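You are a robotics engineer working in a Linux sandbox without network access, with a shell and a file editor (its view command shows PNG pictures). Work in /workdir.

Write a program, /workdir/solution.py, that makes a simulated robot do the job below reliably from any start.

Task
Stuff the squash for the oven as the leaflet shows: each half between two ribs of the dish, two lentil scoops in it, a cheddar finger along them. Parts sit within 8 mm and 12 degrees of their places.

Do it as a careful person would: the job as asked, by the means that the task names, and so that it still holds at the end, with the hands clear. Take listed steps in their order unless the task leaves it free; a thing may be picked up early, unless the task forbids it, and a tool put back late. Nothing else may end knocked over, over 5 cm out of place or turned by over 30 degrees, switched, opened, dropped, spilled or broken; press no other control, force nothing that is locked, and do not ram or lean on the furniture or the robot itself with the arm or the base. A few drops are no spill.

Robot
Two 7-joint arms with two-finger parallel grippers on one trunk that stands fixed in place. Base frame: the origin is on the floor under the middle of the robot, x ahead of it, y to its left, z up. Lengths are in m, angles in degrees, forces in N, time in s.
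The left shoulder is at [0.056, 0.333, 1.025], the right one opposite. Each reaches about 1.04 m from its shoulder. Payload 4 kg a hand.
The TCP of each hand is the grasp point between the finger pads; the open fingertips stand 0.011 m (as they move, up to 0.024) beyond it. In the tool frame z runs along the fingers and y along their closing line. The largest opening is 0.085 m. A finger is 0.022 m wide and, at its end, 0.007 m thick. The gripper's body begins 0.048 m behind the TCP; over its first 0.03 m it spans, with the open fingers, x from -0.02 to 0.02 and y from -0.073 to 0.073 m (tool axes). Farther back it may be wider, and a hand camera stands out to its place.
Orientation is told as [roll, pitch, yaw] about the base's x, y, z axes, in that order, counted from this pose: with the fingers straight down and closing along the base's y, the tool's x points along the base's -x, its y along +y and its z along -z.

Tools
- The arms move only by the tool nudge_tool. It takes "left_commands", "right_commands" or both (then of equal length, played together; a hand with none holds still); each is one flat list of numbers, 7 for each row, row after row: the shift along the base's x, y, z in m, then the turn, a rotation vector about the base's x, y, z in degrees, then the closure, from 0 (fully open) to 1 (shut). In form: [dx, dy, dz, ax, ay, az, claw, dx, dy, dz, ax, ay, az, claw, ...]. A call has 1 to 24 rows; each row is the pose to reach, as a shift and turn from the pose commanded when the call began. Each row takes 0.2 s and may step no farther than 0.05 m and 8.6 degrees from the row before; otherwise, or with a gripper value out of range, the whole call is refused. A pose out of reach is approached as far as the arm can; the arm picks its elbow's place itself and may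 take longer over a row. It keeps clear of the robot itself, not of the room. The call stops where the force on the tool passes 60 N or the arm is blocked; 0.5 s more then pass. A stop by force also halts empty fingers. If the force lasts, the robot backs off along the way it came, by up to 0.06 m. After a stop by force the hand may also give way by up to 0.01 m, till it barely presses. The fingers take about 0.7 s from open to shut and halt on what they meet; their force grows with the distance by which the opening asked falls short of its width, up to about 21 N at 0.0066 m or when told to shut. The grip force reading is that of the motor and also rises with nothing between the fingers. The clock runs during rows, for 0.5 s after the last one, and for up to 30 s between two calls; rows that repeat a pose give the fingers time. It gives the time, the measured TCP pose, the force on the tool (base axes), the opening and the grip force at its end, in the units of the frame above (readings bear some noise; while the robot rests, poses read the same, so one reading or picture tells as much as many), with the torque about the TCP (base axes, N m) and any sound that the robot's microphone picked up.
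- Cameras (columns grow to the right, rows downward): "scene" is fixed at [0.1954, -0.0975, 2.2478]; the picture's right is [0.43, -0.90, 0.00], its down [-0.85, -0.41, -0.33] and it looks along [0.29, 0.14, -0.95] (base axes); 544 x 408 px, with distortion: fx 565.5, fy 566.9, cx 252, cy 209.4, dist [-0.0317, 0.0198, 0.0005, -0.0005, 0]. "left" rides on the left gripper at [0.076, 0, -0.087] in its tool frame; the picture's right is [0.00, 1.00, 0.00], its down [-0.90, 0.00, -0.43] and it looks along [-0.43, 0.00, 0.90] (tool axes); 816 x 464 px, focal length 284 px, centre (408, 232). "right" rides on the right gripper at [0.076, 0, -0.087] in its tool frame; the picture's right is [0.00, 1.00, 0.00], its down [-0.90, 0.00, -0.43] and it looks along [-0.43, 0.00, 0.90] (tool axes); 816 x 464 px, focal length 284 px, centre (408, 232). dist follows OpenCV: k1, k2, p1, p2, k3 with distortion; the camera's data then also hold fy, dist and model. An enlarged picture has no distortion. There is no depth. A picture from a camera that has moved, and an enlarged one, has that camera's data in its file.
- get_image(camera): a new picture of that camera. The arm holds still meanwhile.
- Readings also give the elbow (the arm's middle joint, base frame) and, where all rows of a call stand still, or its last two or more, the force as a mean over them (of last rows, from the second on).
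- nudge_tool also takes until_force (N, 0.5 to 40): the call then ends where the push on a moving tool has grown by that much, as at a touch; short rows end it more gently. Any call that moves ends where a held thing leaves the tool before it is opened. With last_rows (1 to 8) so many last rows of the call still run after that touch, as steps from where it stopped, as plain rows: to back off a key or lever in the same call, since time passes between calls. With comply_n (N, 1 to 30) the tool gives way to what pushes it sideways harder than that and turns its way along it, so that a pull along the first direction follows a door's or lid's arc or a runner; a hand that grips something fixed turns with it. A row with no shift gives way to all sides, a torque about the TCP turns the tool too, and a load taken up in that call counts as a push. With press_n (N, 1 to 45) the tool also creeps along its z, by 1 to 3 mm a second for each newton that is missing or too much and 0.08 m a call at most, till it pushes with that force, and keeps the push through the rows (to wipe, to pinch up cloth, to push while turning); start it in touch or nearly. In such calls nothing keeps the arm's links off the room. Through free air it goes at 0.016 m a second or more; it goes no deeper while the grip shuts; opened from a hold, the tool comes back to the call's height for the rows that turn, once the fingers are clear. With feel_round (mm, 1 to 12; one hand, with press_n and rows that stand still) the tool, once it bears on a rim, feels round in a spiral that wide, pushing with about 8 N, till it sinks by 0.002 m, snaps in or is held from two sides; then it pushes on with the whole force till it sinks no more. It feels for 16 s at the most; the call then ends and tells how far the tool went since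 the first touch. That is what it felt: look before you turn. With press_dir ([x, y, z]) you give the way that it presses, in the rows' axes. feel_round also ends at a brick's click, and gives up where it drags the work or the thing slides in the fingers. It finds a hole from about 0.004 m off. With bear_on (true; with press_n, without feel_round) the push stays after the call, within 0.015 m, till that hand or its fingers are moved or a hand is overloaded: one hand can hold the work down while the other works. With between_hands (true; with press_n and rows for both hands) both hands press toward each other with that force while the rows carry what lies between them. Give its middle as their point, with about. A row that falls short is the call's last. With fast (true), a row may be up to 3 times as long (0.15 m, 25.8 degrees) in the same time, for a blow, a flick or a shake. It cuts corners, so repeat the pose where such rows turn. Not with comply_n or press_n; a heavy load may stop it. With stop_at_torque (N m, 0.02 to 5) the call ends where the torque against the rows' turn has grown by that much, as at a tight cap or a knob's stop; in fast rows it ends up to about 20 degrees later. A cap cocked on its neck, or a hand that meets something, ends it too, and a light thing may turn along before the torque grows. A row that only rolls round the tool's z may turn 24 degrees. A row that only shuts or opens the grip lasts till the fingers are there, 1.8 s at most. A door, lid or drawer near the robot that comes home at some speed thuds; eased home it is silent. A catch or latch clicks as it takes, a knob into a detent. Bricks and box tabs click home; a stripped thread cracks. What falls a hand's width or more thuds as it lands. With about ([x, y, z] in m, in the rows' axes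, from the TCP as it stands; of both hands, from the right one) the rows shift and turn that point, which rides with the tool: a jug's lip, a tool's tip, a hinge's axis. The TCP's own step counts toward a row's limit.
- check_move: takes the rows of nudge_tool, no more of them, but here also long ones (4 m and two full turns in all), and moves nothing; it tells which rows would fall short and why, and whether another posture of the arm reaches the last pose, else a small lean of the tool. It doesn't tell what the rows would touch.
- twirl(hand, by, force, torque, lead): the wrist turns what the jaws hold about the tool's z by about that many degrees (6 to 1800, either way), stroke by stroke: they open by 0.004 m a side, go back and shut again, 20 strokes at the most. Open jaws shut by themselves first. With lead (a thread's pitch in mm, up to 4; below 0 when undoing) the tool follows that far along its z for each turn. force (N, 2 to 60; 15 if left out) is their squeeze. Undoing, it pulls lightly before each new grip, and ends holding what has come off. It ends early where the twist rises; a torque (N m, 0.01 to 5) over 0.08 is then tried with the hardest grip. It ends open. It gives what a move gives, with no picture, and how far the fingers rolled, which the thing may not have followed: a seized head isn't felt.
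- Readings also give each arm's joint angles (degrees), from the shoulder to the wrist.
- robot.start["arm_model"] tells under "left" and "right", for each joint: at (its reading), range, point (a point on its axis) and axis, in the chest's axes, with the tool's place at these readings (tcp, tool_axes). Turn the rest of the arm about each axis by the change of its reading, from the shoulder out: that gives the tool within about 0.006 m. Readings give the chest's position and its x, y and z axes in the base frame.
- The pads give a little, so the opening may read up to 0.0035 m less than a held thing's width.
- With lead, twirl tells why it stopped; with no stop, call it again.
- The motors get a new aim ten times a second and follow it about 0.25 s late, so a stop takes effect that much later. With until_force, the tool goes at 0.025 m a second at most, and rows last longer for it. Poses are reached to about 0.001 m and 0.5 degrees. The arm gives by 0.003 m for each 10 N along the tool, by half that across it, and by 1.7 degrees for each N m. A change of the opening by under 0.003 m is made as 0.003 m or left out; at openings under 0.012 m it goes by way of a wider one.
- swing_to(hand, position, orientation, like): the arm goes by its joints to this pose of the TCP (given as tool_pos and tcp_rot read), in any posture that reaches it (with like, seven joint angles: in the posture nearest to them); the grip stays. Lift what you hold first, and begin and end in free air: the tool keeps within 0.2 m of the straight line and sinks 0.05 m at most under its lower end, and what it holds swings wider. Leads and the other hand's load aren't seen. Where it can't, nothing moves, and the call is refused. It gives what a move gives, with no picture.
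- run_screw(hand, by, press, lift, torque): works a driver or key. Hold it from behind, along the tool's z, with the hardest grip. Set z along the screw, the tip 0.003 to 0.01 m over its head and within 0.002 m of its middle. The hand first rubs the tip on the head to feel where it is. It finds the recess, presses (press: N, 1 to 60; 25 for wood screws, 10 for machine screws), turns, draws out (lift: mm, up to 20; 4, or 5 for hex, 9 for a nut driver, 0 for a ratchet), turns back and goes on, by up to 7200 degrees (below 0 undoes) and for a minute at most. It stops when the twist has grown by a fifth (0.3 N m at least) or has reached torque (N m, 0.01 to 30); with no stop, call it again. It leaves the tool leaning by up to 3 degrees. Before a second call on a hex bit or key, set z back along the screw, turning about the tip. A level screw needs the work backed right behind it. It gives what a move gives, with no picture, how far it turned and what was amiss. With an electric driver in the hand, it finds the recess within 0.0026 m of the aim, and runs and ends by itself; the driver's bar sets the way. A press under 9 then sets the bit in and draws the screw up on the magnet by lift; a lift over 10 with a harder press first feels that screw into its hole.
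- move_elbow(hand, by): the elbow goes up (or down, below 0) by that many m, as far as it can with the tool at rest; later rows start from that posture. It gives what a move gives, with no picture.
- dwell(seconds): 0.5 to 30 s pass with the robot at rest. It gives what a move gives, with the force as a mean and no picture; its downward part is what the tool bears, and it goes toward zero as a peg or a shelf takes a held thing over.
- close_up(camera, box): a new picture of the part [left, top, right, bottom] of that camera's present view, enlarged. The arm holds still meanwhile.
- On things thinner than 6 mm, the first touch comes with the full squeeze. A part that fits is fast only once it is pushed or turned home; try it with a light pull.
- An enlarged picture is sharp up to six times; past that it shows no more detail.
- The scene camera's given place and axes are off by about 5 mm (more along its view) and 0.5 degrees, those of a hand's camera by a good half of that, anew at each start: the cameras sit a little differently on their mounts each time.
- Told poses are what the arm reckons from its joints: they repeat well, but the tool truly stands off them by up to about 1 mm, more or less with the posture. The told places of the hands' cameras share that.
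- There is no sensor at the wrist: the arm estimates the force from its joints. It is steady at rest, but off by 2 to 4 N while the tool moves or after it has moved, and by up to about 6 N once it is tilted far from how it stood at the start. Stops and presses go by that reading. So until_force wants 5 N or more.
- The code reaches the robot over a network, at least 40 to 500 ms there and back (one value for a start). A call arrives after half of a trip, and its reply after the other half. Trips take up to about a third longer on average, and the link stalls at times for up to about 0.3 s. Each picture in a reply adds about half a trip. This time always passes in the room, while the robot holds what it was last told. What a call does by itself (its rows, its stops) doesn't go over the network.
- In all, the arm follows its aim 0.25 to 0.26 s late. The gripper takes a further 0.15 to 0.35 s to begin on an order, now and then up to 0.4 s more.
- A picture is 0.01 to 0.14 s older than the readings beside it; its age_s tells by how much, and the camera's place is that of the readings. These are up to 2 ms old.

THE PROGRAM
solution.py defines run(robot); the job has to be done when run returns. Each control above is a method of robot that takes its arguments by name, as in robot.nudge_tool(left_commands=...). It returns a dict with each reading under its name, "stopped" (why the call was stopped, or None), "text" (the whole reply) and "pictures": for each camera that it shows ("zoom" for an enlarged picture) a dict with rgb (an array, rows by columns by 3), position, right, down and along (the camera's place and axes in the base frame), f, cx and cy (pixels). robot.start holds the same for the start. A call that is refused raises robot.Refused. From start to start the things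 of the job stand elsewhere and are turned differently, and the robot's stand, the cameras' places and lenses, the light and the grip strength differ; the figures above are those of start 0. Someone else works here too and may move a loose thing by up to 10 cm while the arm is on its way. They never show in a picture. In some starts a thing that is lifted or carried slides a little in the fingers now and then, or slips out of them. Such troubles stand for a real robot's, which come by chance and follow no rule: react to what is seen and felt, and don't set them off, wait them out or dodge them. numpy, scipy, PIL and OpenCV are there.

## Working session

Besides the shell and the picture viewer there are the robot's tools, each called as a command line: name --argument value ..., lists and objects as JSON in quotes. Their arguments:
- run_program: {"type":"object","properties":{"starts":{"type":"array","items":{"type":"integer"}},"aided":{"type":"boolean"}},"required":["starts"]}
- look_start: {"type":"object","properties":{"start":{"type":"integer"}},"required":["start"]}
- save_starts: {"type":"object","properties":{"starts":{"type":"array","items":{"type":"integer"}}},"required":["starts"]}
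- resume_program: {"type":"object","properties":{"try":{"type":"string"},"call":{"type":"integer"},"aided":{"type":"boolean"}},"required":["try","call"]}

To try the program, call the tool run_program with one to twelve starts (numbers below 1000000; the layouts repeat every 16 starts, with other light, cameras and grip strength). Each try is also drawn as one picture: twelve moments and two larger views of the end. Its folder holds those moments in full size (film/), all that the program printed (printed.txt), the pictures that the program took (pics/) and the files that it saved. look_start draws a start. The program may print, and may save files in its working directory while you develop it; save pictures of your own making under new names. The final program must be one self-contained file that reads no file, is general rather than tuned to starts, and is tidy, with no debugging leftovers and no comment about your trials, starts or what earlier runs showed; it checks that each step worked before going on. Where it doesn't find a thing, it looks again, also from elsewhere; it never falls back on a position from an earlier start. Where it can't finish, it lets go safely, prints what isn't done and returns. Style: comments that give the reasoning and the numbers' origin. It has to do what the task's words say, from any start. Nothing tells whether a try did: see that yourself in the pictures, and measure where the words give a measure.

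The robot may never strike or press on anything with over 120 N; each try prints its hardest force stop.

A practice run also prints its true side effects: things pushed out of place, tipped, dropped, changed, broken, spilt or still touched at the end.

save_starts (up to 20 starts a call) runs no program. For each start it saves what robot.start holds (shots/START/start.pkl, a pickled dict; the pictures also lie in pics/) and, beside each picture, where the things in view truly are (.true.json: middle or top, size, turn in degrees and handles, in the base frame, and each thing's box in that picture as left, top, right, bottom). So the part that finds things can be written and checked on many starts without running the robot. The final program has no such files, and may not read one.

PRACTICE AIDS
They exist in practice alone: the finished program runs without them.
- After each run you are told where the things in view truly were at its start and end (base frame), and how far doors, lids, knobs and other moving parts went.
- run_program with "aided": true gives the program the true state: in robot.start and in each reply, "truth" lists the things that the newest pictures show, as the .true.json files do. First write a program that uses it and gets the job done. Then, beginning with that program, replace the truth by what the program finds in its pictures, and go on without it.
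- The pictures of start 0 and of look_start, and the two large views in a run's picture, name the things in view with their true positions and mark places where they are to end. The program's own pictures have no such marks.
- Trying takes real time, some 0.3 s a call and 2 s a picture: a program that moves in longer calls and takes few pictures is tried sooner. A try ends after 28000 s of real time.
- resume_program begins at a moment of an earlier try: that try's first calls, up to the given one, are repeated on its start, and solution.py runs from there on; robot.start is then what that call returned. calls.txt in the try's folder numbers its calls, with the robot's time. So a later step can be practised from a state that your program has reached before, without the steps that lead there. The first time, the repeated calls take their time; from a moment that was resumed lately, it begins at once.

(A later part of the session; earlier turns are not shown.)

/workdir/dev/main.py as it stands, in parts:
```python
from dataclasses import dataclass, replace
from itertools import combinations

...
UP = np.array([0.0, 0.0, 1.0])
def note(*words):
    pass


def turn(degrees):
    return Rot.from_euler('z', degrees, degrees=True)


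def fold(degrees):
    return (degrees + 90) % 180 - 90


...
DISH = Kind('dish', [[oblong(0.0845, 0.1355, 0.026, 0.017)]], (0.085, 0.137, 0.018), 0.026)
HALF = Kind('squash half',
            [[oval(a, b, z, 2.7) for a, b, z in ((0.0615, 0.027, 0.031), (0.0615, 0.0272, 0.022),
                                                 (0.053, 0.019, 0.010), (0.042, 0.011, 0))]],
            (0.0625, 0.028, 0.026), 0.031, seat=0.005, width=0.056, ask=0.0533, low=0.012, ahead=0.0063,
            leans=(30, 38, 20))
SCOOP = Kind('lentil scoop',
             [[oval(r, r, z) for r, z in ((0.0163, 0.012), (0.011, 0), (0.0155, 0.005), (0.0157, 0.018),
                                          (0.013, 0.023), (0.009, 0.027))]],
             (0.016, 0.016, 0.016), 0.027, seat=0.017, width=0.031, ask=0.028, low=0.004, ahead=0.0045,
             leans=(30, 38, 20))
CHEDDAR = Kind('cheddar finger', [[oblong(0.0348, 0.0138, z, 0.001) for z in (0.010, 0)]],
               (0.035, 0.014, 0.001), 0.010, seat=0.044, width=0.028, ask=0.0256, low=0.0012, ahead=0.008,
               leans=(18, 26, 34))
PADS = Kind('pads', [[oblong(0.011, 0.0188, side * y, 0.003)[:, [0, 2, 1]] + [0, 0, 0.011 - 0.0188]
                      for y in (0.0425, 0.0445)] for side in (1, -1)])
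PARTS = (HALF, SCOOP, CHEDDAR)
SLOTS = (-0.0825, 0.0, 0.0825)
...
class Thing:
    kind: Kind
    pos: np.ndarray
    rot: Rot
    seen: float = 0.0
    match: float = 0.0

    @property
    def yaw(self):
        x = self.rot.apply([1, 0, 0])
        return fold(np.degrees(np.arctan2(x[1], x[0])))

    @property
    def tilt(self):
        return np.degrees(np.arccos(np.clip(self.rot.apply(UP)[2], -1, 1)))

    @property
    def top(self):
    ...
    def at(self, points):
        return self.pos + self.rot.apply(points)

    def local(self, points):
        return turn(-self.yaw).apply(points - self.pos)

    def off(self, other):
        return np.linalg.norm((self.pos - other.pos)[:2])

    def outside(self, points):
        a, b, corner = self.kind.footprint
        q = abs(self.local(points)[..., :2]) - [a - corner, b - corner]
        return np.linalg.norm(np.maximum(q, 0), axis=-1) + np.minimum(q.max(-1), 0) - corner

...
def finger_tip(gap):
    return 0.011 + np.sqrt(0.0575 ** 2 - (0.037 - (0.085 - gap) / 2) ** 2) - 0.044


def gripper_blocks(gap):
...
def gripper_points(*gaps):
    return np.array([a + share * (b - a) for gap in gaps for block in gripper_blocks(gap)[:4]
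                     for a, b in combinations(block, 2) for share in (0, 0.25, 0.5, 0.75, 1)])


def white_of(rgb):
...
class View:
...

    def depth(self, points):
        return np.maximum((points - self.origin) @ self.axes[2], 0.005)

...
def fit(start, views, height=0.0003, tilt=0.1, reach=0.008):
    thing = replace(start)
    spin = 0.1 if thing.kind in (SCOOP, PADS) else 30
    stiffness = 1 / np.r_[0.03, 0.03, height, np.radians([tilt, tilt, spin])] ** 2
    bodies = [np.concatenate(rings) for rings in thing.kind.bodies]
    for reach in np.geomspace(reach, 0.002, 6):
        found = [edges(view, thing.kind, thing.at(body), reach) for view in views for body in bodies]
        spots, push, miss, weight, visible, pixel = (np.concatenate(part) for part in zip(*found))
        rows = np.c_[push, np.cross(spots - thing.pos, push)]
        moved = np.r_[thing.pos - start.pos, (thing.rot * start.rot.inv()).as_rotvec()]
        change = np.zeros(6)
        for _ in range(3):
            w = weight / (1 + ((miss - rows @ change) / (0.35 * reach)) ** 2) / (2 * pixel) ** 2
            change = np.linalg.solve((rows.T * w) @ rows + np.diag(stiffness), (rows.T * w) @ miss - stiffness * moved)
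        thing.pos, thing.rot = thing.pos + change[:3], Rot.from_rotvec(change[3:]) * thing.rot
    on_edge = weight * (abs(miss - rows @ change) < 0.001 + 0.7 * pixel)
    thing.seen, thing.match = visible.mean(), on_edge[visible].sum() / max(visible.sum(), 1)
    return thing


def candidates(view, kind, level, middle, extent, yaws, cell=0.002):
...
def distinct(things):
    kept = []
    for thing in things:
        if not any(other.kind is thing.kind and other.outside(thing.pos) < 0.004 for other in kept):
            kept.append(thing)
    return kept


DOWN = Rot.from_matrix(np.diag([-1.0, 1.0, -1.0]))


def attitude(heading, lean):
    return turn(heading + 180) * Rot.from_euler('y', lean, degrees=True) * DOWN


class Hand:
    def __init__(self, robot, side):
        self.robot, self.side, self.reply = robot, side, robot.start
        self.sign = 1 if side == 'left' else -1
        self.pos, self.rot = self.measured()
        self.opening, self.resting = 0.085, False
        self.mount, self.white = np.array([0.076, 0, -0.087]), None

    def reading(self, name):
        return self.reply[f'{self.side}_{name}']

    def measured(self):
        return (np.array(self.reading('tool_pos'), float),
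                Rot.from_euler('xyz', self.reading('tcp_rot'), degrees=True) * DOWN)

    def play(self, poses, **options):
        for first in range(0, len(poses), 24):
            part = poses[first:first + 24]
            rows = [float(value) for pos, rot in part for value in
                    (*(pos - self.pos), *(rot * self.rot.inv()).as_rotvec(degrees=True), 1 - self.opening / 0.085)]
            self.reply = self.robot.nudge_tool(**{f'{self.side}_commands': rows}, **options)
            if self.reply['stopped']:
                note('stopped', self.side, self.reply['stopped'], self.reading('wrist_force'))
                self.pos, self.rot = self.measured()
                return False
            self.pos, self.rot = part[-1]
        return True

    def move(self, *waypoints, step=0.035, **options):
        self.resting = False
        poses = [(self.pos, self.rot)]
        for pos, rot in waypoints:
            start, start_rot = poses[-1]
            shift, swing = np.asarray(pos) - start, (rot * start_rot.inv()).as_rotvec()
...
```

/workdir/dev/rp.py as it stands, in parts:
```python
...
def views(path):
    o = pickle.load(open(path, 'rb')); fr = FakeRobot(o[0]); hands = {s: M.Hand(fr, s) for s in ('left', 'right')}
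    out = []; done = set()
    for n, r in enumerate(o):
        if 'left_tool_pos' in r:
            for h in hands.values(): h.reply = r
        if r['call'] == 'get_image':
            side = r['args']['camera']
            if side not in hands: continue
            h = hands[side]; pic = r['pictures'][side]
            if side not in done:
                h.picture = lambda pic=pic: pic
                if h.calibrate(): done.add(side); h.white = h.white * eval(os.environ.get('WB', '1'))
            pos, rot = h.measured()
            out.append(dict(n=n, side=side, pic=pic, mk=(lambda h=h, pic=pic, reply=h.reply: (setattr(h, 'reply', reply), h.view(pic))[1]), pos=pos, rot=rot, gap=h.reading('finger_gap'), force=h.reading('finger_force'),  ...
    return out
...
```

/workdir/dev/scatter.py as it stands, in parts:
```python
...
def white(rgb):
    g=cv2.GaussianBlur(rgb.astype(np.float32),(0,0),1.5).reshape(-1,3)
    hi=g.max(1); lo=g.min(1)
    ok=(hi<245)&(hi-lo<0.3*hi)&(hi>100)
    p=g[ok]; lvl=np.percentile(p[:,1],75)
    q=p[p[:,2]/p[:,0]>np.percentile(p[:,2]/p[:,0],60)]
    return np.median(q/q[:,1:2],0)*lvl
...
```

```bash
cd /workdir && python3 - <<'EOF'
s=open('dev/main.py').read()
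head=s[:s.index("DOWN = Rot.from_matrix")]
head=head.replace("""    match: float = 0.0

    @property
    def yaw""","""    match: float = 0.0
    slant: float = np.inf

    @property
    def yaw""")
head=head.replace("""    def depth(self, points):""","""    def slant(self, thing):
        ray = thing.pos + thing.kind.height / 2 * UP - self.origin
        return np.linalg.norm(ray[:2]) / max(-ray[2], 0.001)

    def depth(self, points):""")
head=head.replace("""    thing.seen, thing.match = visible.mean(), on_edge[visible].sum() / max(visible.sum(), 1)
""","""    thing.seen, thing.match = visible.mean(), on_edge[visible].sum() / max(visible.sum(), 1)
    thing.slant = min(view.slant(thing) for view in views)
""")
tail='''DOWN = Rot.from_matrix(np.diag([-1.0, 1.0, -1.0]))


def attitude(heading, lean):
    return turn(heading + 180) * Rot.from_euler('y', lean, degrees=True) * DOWN


class Hand:
    def __init__(self, robot, side):
        self.robot, self.side, self.reply = robot, side, robot.start
        self.sign = 1 if side == 'left' else -1
        self.opening, self.resting = 0.085, False
        self.mount, self.white = np.array([0.076, 0, -0.087]), None

    def reading(self, name):
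        return self.reply[f'{self.side}_{name}']

    @property
    def pos(self):
        return np.array(self.reading('tool_pos'), float)

    @property
    def rot(self):
        return Rot.from_euler('xyz', self.reading('tcp_rot'), degrees=True) * DOWN

    def play(self, poses, **options):
        for first in range(0, len(poses), 24):
            part = poses[first:first + 24]
            here, back = self.pos, self.rot.inv()
            rows = [float(value) for pos, rot in part for value in
                    (*(pos - here), *(rot * back).as_rotvec(degrees=True), 1 - self.opening / 0.085)]
            try:
                self.reply = self.robot.nudge_tool(**{f'{self.side}_commands': rows}, **options)
            except self.robot.Refused as refusal:
                print(f'The {self.side} arm refused a move: {refusal}')
                return False
            pos, rot = part[-1]
            if (self.reply['stopped'] or np.linalg.norm(pos - self.pos) > 0.005
                    or np.degrees((rot * self.rot.inv()).magnitude()) > 3):
                note('stopped', self.side, self.reply['stopped'], self.reading('wrist_force'), pos - self.pos)
                return False
        return True

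    def move(self, *waypoints, step=0.035, **options):
        self.resting = False
        poses = [(self.pos, self.rot)]
        for pos, rot in waypoints:
            start, start_rot = poses[-1]
            shift, swing = np.asarray(pos) - start, (rot * start_rot.inv()).as_rotvec()
            count = int(np.ceil(max(np.linalg.norm(shift) / step, np.degrees(np.linalg.norm(swing)) / 5.5)))
            poses += [(start + shift * i / count, Rot.from_rotvec(swing * i / count) * start_rot)
                      for i in range(1, count + 1)]
        return self.play(poses[1:] + poses[-1:], **options)

    def rise(self, height, step=0.02):
        return self.pos[2] > height - 0.002 or self.move((np.r_[self.pos[:2], height], self.rot), step=step)

    def travel(self, pos, rot, height, opening=None):
        if not self.rise(height):
            return False
        self.opening = opening or self.opening
        return self.move((np.r_[pos[:2], max(pos[2], height)], rot), (pos, rot))

    def lower(self, pos, rot):
        if np.linalg.norm((pos - self.pos)[:2]) > 0.002:
            self.move((np.r_[pos[:2], max(pos[2], self.pos[2])], rot), step=0.01)
        self.move((pos, rot), step=0.005, until_force=8)
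        return np.linalg.norm(pos - self.pos)

    def grip(self, opening):
        self.opening = opening
        return self.play([(self.pos, self.rot)] * 3)

    def holds(self):
        return self.reading('finger_force') > 0.8 and self.reading('finger_gap') > self.opening + 0.0004

    def take_hold(self, ask):
        wide = self.opening
        for _ in range(3):
            self.grip(ask)
            gap = self.reading('finger_gap')
            note('grip', ask, gap, self.reading('finger_force'))
            if self.holds() and gap > ask + 0.0017:
                return True
            self.grip(wide)
            ask = gap - 0.0025
        return False

    def reaches(self, pos, rot):
        return np.linalg.norm(pos - rot.apply([0, 0, 0.3095]) - [0.06, self.sign * 0.333, 1.025]) < 0.72

    def flip(self):
        axis = self.robot.start['arm_model'][self.side]['axis'][6]
        quarter = turn(-90 * np.copysign(1, self.reading('joint angles')[6] * axis[2]))
        self.move((self.pos, quarter * self.rot), (self.pos, quarter * quarter * self.rot))

    def rest(self):
        if self.resting:
            return
        pos, rot = np.array([0.5, self.sign * 0.55, 1.05]), attitude(0, 10)
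        if not self.travel(pos, rot, 0.95, 0.085) or max(np.abs(self.reading('joint angles')[:5:2])) > 90:
            note('SWING', self.reading('joint angles'))
            try:
                self.reply = self.robot.swing_to(
                    hand=self.side, position=pos.tolist(), like=[0, 30, 0, 90, 0, 50, 0],
                    orientation=(rot * DOWN.inv()).as_euler('xyz', degrees=True).tolist())
            except self.robot.Refused as refusal:
                print(f'The {self.side} arm refused to unwind: {refusal}')
        self.resting = True

    def picture(self):
        return self.robot.get_image(camera=self.side)['pictures'][self.side]

    def view(self, picture, masked=True):
        blocks = [self.pos + self.rot.apply(block) for block in gripper_blocks(min(self.reading('finger_gap'), 0.085))]
        return View(picture, self.pos + self.rot.apply(self.mount), self.white, blocks if masked else ())

    def look(self):
        return self.view(self.picture())

    def calibrate(self):
        picture = self.picture()
        self.white = white_of(picture['rgb'])
        view, pos, rot = self.view(picture, masked=False), self.pos, self.rot
        guesses = [Thing(PADS, pos + rot.apply([x, 0, z]), rot) for x in (-0.004, 0.004) for z in (-0.008, 0, 0.008)]
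        pads = max((fit(guess, [view], height=0.03) for guess in guesses), key=lambda thing: thing.match)
        pads = fit(pads, [view], height=0.03, reach=0.002)
        error = rot.inv().apply(pads.pos - pos)
        note('calibrate', self.side, error, pads.match, self.white.round())
        if pads.match < 0.55 or np.linalg.norm(error) > 0.02:
            return False
        self.mount = self.mount - error
        return True


@dataclass
class Grasp:
    hand: Hand
    heading: float
    lean: float
    low: float
    opening: float

    def pose(self, kind, pos, heading=None):
        heading = self.heading if heading is None else heading
        rot = attitude(heading, self.lean)
        corner = pos + self.low * UP - turn(heading).apply([kind.ahead, 0, 0])
        return corner - rot.apply([-0.011, 0, finger_tip(kind.width)]), rot


class Cook:
    def __init__(self, robot):
        self.left, self.right = Hand(robot, 'left'), Hand(robot, 'right')
        self.hand = self.left
        self.level, self.levels = 0.76, []
        self.dish = self.area = None
        self.things, self.missed = [], []

    @property
    def safe_height(self):
        return self.level + 0.10

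    def use(self, hand):
        (self.right if hand is self.left else self.left).rest()
        self.hand = hand
        return hand

    def prepare(self):
        for hand in (self.right, self.left):
            hand.flip()
        for hand in (self.right, self.left):
            self.use(hand)
            for x, y in ((0.44, 0.0), (0.41, -0.06), (0.48, 0.05)):
                hand.travel(np.array([x, hand.sign * y, 1.05]), attitude(0, 30), self.safe_height)
                if hand.calibrate():
                    break

    def look_down(self, hand, spot, height):
        self.use(hand).travel(np.r_[spot[0] - 0.06, spot[1], self.level + height], attitude(0, 18), self.safe_height, 0.085)
        return hand.look()

    def locate_dish(self, view):
        found = [fit(self.dish, [view], height=0.01)] if self.dish else []
        if not found or found[0].match < 0.75:
            guesses = candidates(view, DISH, self.level, [0.66, view.origin[1]], [0.26, 0.5], np.arange(-90, 90, 4))
            found += [fit(guess, [view], height=0.01, reach=0.012) for guess in guesses[:3]]
            note('dish search', *found)
        found = [dish for dish in found if dish.match > 0.55 and dish.seen > 0.3 and abs(dish.pos[2] - self.level) < 0.03]
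        if not found:
            return False
        dish = max(found, key=lambda dish: dish.match * dish.seen)
        if self.dish is None:
            self.area, self.level = dish, dish.pos[2]
        dish.pos[2] = self.level
        if self.dish and (dish.off(self.dish) > 0.005 or abs(fold(dish.yaw - self.dish.yaw)) > 3):
            note('DISH MOVED', self.dish, dish)
            swing = turn(fold(dish.yaw - self.dish.yaw))
            for thing in filter(self.in_dish, self.things):
                thing.pos, thing.rot = dish.pos + swing.apply(thing.pos - self.dish.pos), swing * thing.rot
        self.dish = dish
        return True

    def search_dish(self):
        if self.locate_dish(self.look_down(self.hand, self.dish.pos, 0.16) if self.dish else self.hand.look()):
            return True
        return any(self.locate_dish(self.look_down(self.left if y > 0 else self.right, [x, y], 0.3))
                   for x, y in ((0.62, 0.05), (0.62, -0.05), (0.62, -0.3), (0.62, 0.3)))

    def in_dish(self, thing):
        return self.dish.outside(thing.pos) < 0

    def covered(self, thing):
        return thing.kind is SCOOP and any(
            other.kind is CHEDDAR and other.outside(thing.pos) < 0.008 and other.top > thing.top for other in self.things)

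    def refine(self, guess, view):
        thing = fit(guess, [view])
        if thing.match < (0.55 if thing.kind is SCOOP else 0.8):
            loose = fit(fit(guess, [view], 0.02, 20, 0.015), [view], 0.02, 20)
            if loose.match > thing.match + 0.2 and -0.02 < loose.pos[2] - self.level < 0.07:
                return loose
        return thing

    def find(self, view):
        found = []
        for kind in PARTS:
            yaws = [0] if kind is SCOOP else np.arange(-90, 90, 10)
            for inside, middle, extent in ((False, self.area.pos - [0.025, 0, 0], [0.195, 0.52]),
                                           (True, self.dish.pos, [0.18, 0.18])):
                for guess in candidates(view, kind, self.level + inside * kind.seat, middle, extent, yaws):
                    if self.in_dish(guess) == inside and view.slant(guess) < 1:
                        found.append(self.refine(guess, view))
        return [thing for thing in found if thing.match > 0.55 and thing.seen > 0.45]

    def update(self, view):
        kept, found = [], self.find(view)
        for thing in self.things:
            if self.covered(thing) or view.slant(thing) > np.clip(thing.slant, 0.35, 0.6):
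                kept.append(thing)
                continue
            again = self.refine(thing, view)
            if again.seen < 0.45:
                kept.append(thing)
            elif again.match > 0.4:
                found.append(again)
        self.things = distinct(kept + sorted(found, key=lambda thing: -thing.match))

    def survey(self):
        if not self.search_dish():
            return False
        self.things = [thing for thing in self.things if self.in_dish(thing)]
        for hand in sorted((self.left, self.right), key=lambda hand: hand is not self.hand):
            self.update(self.look_down(hand, self.area.pos + [0, hand.sign * 0.25, 0], 0.23))
        for seat in self.places(HALF)[::-self.hand.sign]:
            if any(self.in_dish(thing) for thing in self.things):
                self.update(self.look_down(self.hand, seat.pos, 0.10))
        note('survey', *self.things)
        return True

    def places(self, kind):
        seats = [Thing(HALF, self.dish.at([0, y, HALF.seat]), turn(self.dish.yaw)) for y in SLOTS]
        if kind is HALF:
            return seats
        halves = [self.occupant(seat) or seat for seat in seats]
        return [Thing(kind, np.r_[half.pos[:2], self.level + kind.seat] + turn(half.yaw).apply([x, 0, 0]), turn(half.yaw))
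                for half in halves for x in ((-0.018, 0.017) if kind is SCOOP else (0,))]

    def occupant(self, place):
        for thing in self.things:
            if thing.kind is place.kind and thing.off(place) < (0.008 if place.kind is SCOOP else 0.006):
                if thing.kind is SCOOP or abs(fold(thing.yaw - place.yaw)) < 9 and thing.tilt < 10:
                    return thing
        return None

    def open_places(self, kind):
        return [place for place in self.places(kind) if self.occupant(place) is None]

    def room(self, points, obstacles):
        points = points[points[:, 2] < max(points[:, 2].min() + 0.01, self.level + 0.09)]
        behind = 0.115 + 0.25 * (points[:, 2] - self.level) - self.area.local(points)[:, 0]
        return min([behind.min()] + [obstacle.room(points) for obstacle in obstacles])

    def misses(self, thing):
        return [grasp for other, grasp in self.missed if other.kind is thing.kind and other.off(thing) < 0.01]

    def plan(self, thing, place):
        kind = thing.kind
        obstacles = [self.dish] + [t for t in self.things if t is not thing and t.off(thing) < 0.2]
        if kind is SCOOP:
            headings = np.arange(-90, 91, 15)
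        else:
            headings = [h for h in thing.yaw + np.array([-180, 0, 180]) if abs(h) <= 105]
        spares = (0.014, 0.009, 0.006)
        shapes = {spare: gripper_points(kind.width + spare) for spare in spares}
        missed = self.misses(thing)
        options = []
        for hand, heading, (rank, lean), spare, lift in product(
                (self.left, self.right), headings, enumerate(kind.leans), spares, (0, 0.004, 0.008, 0.012, 0.017)):
            cost = (abs(heading) / 90 + 0.3 * (heading * hand.sign > 0) + 0.6 * rank + 200 * lift
                    + 150 * (spares[0] - spare) + 10 * max(0, -hand.sign * (thing.pos[1] - self.area.pos[1]))
                    + 0.2 * (hand is not self.hand)
                    + sum(0.7 for old in missed if old.hand is hand and abs(old.heading - heading) < 20))
            if kind.low + lift < thing.top - thing.pos[2] - 0.004:
                options.append((cost, Grasp(hand, heading, lean, kind.low + lift, kind.width + spare), spare))
        best, least = None, np.inf
        for cost, grasp, spare in sorted(options, key=lambda option: option[0]):
            if cost >= least:
                break
            pos, rot = grasp.pose(kind, thing.pos)
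            if not (grasp.hand.reaches(pos, rot) and grasp.hand.reaches(*grasp.pose(kind, place.pos, place.yaw))):
                continue
            room = self.room(pos + rot.apply(shapes[spare]), obstacles)
            cost += 1000 * max(0, 0.004 - room)
            if room > -0.001 and cost < least:
                best, least = grasp, cost
        return best

    def next_job(self, kind):
        def across(thing):
            return self.dish.local(thing.pos)[1]

        places = sorted(self.open_places(kind), key=across)
        placed = [self.occupant(place) for place in self.places(kind)]
        free = [t for t in self.things if t.kind is kind and t not in placed and len(self.misses(t)) < 4]
        free = sorted(free, key=lambda t: 0.2 * len(self.misses(t)) - t.match)[:len(places)]
        for thing in sorted(free, key=lambda t: self.dish.outside(t.pos)):
            if self.in_dish(thing):
                place = min(places, key=thing.off)
            elif kind is CHEDDAR:
                place = places[sorted(free, key=across).index(thing)]
            else:
                place = max(places, key=lambda p: (round(abs(across(p) - across(thing)), 2), p.pos[0]))
            if self.plan(thing, place):
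                return thing, place
        return None

    def pick(self, thing, place):
        kind = thing.kind
        grasp = self.plan(thing, place)
        hand = self.use(grasp.hand)
        self.missed.append((thing, grasp))
        pos, rot = grasp.pose(kind, thing.pos)
        height = max(self.safe_height, pos[2] + 0.06)
        if not hand.travel(np.r_[pos[:2], height] - turn(grasp.heading).apply([0.035, 0, 0]), rot, height, grasp.opening):
            return None
        far = hand.look()
        self.update(far)
        thing = min((t for t in self.things if t.kind is kind and t.off(thing) < 0.025), key=thing.off, default=None)
        self.missed.pop()
        grasp = thing and self.plan(thing, place)
        if not grasp or grasp.hand is not hand:
            note('gone')
            return None
        self.missed.append((thing, grasp))
        pos, rot = grasp.pose(kind, thing.pos)
        tops = [t.top for t in self.things + [self.dish] if t.outside(thing.pos) < 0.045]
        if not hand.travel(pos + (max(tops) + 0.012 - thing.pos[2] - grasp.low) * UP, rot, height, grasp.opening):
            return None
        near = hand.look()
        both, close = fit(thing, [far, near], height=0.01), fit(thing, [near])
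        note('poised', grasp, thing, 'both', both, 'close', close)
        if both.match < 0.55 or close.match < 0.4 or both.off(thing) > 0.008:
            return None
        if abs(both.pos[2] - thing.pos[2]) > 0.005:
            close = both
        elif abs(thing.pos[2] - self.level) < 0.002:
            self.levels.append(both.pos[2] - 0.0005)
            self.level = close.pos[2] = np.median(self.levels)
        if kind is not SCOOP:
            grasp.heading += fold(close.yaw - grasp.heading)
        if hand.lower(*grasp.pose(kind, close.pos)) > 0.003 or not hand.take_hold(kind.ask):
            return None
        self.things.remove(thing)
        self.missed.pop()
        return grasp, Thing(kind, close.pos, turn(grasp.heading))

    def sight(self, place, view):
        if place.kind is HALF:
            return self.locate_dish(view)
        half = min((thing for thing in self.things if thing.kind is HALF), key=place.off)
        again = fit(half, [view])
        note('base', again)
        if again.match > 0.6:
            half.pos, half.rot = again.pos, again.rot
        return again.match > 0.6

    def carry(self, grasp, origin, place):
        hand, kind = grasp.hand, origin.kind
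        offset, twist = hand.rot.inv().apply(origin.pos - hand.pos), hand.rot.inv() * origin.rot
        height = hand.pos[2] + max(max(t.top for t in self.things + [self.dish]) + 0.011 - origin.pos[2], 0.02)
        pos, rot = grasp.pose(kind, place.pos, place.yaw)
        if not (hand.rise(height, step=0.012) and hand.holds() and hand.move((np.r_[pos[:2], height], rot), step=0.025)):
            return False
        fingers = gripper_points(kind.width, kind.width + 0.009)
        for lowered in (False, True):
            view = hand.look()
            if not (hand.holds() and (self.sight(place, view) or lowered)):
                return False
            place = min(self.places(kind), key=place.off)
            expected = Thing(kind, hand.pos + hand.rot.apply(offset), hand.rot * twist)
            held = fit(expected, [view])
            note('held', expected, held, hand.reading('finger_gap'), hand.reading('finger_force'))
            held = held if held.match > 0.4 else expected
            offset = hand.rot.inv().apply(held.pos - hand.pos) * [1, 0, 1]
            rot = turn(fold(place.yaw - held.yaw)) * hand.rot
            twist = hand.rot.inv() * held.rot
            pos = place.pos + 0.001 * UP - rot.apply(offset)
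            obstacles = [t for t in self.things if t.off(place) < 0.12] + [self.dish]
            while self.room(pos + rot.apply(fingers), obstacles) < 0.001 and pos[2] < height:
                pos = pos + 0.0005 * UP
            if np.linalg.norm(pos - hand.pos) > 0.0012:
                short = hand.lower(pos, rot)
                if short > 0.012:
                    return False
        return True

    def transfer(self, thing, place):
        picked = self.pick(thing, place)
        if picked is None:
            return False
        grasp, origin = picked
        hand, kind = grasp.hand, origin.kind
        if not self.carry(grasp, origin, place):
            if hand.holds():
                note('PUT BACK')
                pos, rot = grasp.pose(kind, origin.pos)
                hand.travel(pos + 0.02 * UP, rot, self.safe_height + 0.02)
                hand.lower(pos, rot)
                hand.grip(kind.width + 0.009)
                self.missed.append((origin, grasp))
            return False
        hand.grip(kind.width + 0.009)
        place = min(self.places(kind), key=place.off)
        self.things.append(replace(place))
        view = self.look_down(hand, min(self.places(HALF), key=place.off).pos, 0.10)
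        self.locate_dish(view)
        self.update(view)
        place = min(self.places(kind), key=place.off)
        note('after', place, *[t for t in self.things if t.off(place) < 0.05])
        return self.occupant(place) is not None

    def stage(self):
        return next((kind for kind in PARTS if self.open_places(kind)), None)

    def work(self):
        self.prepare()
        idle = 0
        for _ in range(14):
            if not self.survey() or self.stage() is None:
                return
            kind = self.stage()
            job = self.next_job(kind)
            idle = 0 if job else idle + 1
            if idle > 1:
                return
            while job and self.transfer(*job) and self.stage() is kind:
                job = self.next_job(kind)
            if self.stage() is kind:
                note('TROUBLE', job and job[0])


def run(robot):
    cook = Cook(robot)
    cook.work()
    for hand in (cook.hand, cook.left, cook.right):
        hand.rest()
    if cook.dish is None:
        print('Nothing is done: the dish was not found.')
        return
    left = [f'{len(cook.open_places(kind))} x {kind.name}' for kind in PARTS if cook.open_places(kind)]
    print('Not in place: ' + ', '.join(left) if left else 'All three halves are stuffed.')
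'''
head=head.replace("from itertools import combinations","from itertools import combinations, product")
open('dev/main.py','w').write(head+tail)
s=open('dev/rp.py').read()
s=s.replace("pos, rot = h.measured()","pos, rot = h.pos, h.rot")
open('dev/rp.py','w').write(s)
EOF
cat dev/main.py dev/log.py > solution.py; python3 -c "import ast;ast.parse(open('/workdir/solution.py').read())"
```

```text
(no output)
```

run_program --starts '[16,23]' --aided true

```text
start 16: the program ran to its end; ended at 457 s after 274 calls; force stops 0; side effects: none; picture: runs/017_start16/film.png
truly, at the start (base frame, m): hollow squash half middle [0.712, 0.455, 0.775], turned -90.0 degrees; lentil stuffing scoop middle [0.747, -0.095, 0.773], turned -90.0 degrees; lentil stuffing scoop middle [0.68, -0.077, 0.773], turned -76.0 degrees; cheddar finger middle [0.602, 0.425, 0.765], turned 0.0 degrees; hollow squash half middle [0.712, 0.372, 0.775], turned -90.0 degrees; lentil stuffing scoop middle [0.756, -0.155, 0.773], turned -68.0 degrees; lentil stuffing scoop middle [0.672, -0.165, 0.773], turned -90.0 degrees; cheddar finger middle [0.602, 0.31, 0.765], turned 0.0 degrees; hollow squash half middle [0.712, 0.289, 0.775], turned -90.0 degrees; lentil stuffing scoop middle [0.747, -0.235, 0.773], turned -90.0 degrees; lentil stuffing scoop middle [0.672, -0.235, 0.773], turned -90.0 degrees; cheddar finger middle [0.602, -0.165, 0.765], turned 0.0 degrees; walnut carving board middle [0.672, 0.1, 0.755], turned -90.0 degrees; ribbed oven dish middle [0.694, 0.1, 0.773], turned -90.0 degrees
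truly, at the end (base frame, m): hollow squash half middle [0.693, 0.182, 0.78], turned -90.0 degrees; lentil stuffing scoop middle [0.675, 0.182, 0.79], turned -90.0 degrees; lentil stuffing scoop middle [0.713, 0.181, 0.79], turned -63.0 degrees; cheddar finger middle [0.694, 0.182, 0.809], turned 91.0 degrees; hollow squash half middle [0.693, 0.101, 0.78], turned -90.0 degrees; lentil stuffing scoop middle [0.711, 0.099, 0.79], turned -68.0 degrees; lentil stuffing scoop middle [0.674, 0.101, 0.79], turned -90.0 degrees; cheddar finger middle [0.694, 0.102, 0.809], turned 90.0 degrees; hollow squash half middle [0.694, 0.018, 0.78], turned -90.0 degrees; lentil stuffing scoop middle [0.71, 0.015, 0.79], turned -93.0 degrees; lentil stuffing scoop middle [0.675, 0.018, 0.79], turned -90.0 degrees; cheddar finger middle [0.694, 0.018, 0.809], turned -90.0 degrees; cream side plate middle [0.76, 0.658, 0.76], turned -8.0 degrees
All three halves are stuffed.
calls 274 time 456.6 troubles 1

start 23: the program ran to its end; ended at 442 s after 271 calls; force stops 0; side effects: none; picture: runs/017_start23/film.png
truly, at the start (base frame, m): hollow squash half middle [0.612, 0.355, 0.775], turned -90.0 degrees; lentil stuffing scoop middle [0.647, -0.195, 0.773], turned -90.0 degrees; lentil stuffing scoop middle [0.572, -0.195, 0.773], turned -90.0 degrees; cheddar finger middle [0.502, 0.325, 0.765], turned 0.0 degrees; hollow squash half middle [0.612, 0.272, 0.775], turned -90.0 degrees; lentil stuffing scoop middle [0.647, -0.265, 0.773], turned -90.0 degrees; lentil stuffing scoop middle [0.558, -0.277, 0.773], turned 59.0 degrees; cheddar finger middle [0.502, 0.21, 0.765], turned 0.0 degrees; hollow squash half middle [0.612, 0.189, 0.775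], turned -90.0 degrees; lentil stuffing scoop middle [0.66, -0.32, 0.773], turned 106.0 degrees; lentil stuffing scoop middle [0.572, -0.335, 0.773], turned -90.0 degrees; cheddar finger middle [0.502, -0.265, 0.765], turned 0.0 degrees; ribbed oven dish middle [0.594, 0.0, 0.773], turned -90.0 degrees; walnut carving board middle [0.572, 0.0, 0.755], turned -90.0 degrees
truly, at the end (base frame, m): hollow squash half middle [0.593, 0.082, 0.78], turned -90.0 degrees; lentil stuffing scoop middle [0.611, 0.081, 0.79], turned -89.0 degrees; lentil stuffing scoop middle [0.575, 0.081, 0.79], turned -90.0 degrees; cheddar finger middle [0.593, 0.082, 0.809], turned 89.0 degrees; hollow squash half middle [0.594, -0.001, 0.78], turned -90.0 degrees; lentil stuffing scoop middle [0.611, 0.001, 0.79], turned -93.0 degrees; lentil stuffing scoop middle [0.575, -0.001, 0.79], turned 59.0 degrees; cheddar finger middle [0.594, -0.001, 0.809], turned 90.0 degrees; hollow squash half middle [0.593, -0.083, 0.78], turned -90.0 degrees; lentil stuffing scoop middle [0.611, -0.083, 0.79], turned 104.0 degrees; lentil stuffing scoop middle [0.575, -0.082, 0.79], turned -90.0 degrees; cheddar finger middle [0.594, -0.083, 0.809], turned -90.0 degrees; cream side plate middle [0.708, 0.535, 0.76], turned -7.0 degrees
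All three halves are stuffed.
calls 271 time 442.1 troubles 1
```

```bash
cd /workdir; ls; ls runs | tail -8; grep -E "TROUBLE|stopped|gone|SWING|PUT BACK|DISH MOVED|dish search|REPLY" runs/017_*/log.txt | cut -c1-220
```

```text
dev
pics
runs
shots
solution.py
start0
014_start24
014_start25
014_start26
014_start27
015_start25
016_start25
017_start16
017_start23
runs/017_start16/log.txt:11 31s dish search <dish 695.1 101.3 760.0 y-0.1 t0 m0.89 s1.00 err 1.1 1.3 -0.0 -0.1> <dish 539.7 -420.1 758.7 y82.0 t0 m0.02 s1.00 err -154.3 -520.1 -1.3 82.0>
runs/017_start16/log.txt:228 374s stopped left stopped in row 5 (left hand): the held thing left the tool; the commanded pose is now the measured one [1.5, 0.2, 0.0] [ 6.220e+01 -1.787e+02  1.000e-01]
runs/017_start16/log.txt:228 374s TROUBLE <finge 602.3 426.1 759.7 y-90.0 t0 m1.00 s1.00 err 0.3 1.1 -0.3 0.0>
runs/017_start23/log.txt:11 31s dish search <dish 596.1 -0.6 759.9 y-0.1 t0 m0.98 s1.00 err 2.1 -0.6 -0.1 -0.1>
runs/017_start23/log.txt:224 365s stopped left stopped in row 11 (left hand): the held thing left the tool; the commanded pose is now the measured one [-0.2, -1.0, -0.6] [  35.3 -102.    -0.2]
runs/017_start23/log.txt:224 365s TROUBLE <finge 502.9 325.2 760.4 y89.7 t0 m1.00 s1.00 err 0.9 0.2 0.4 -0.3>
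```

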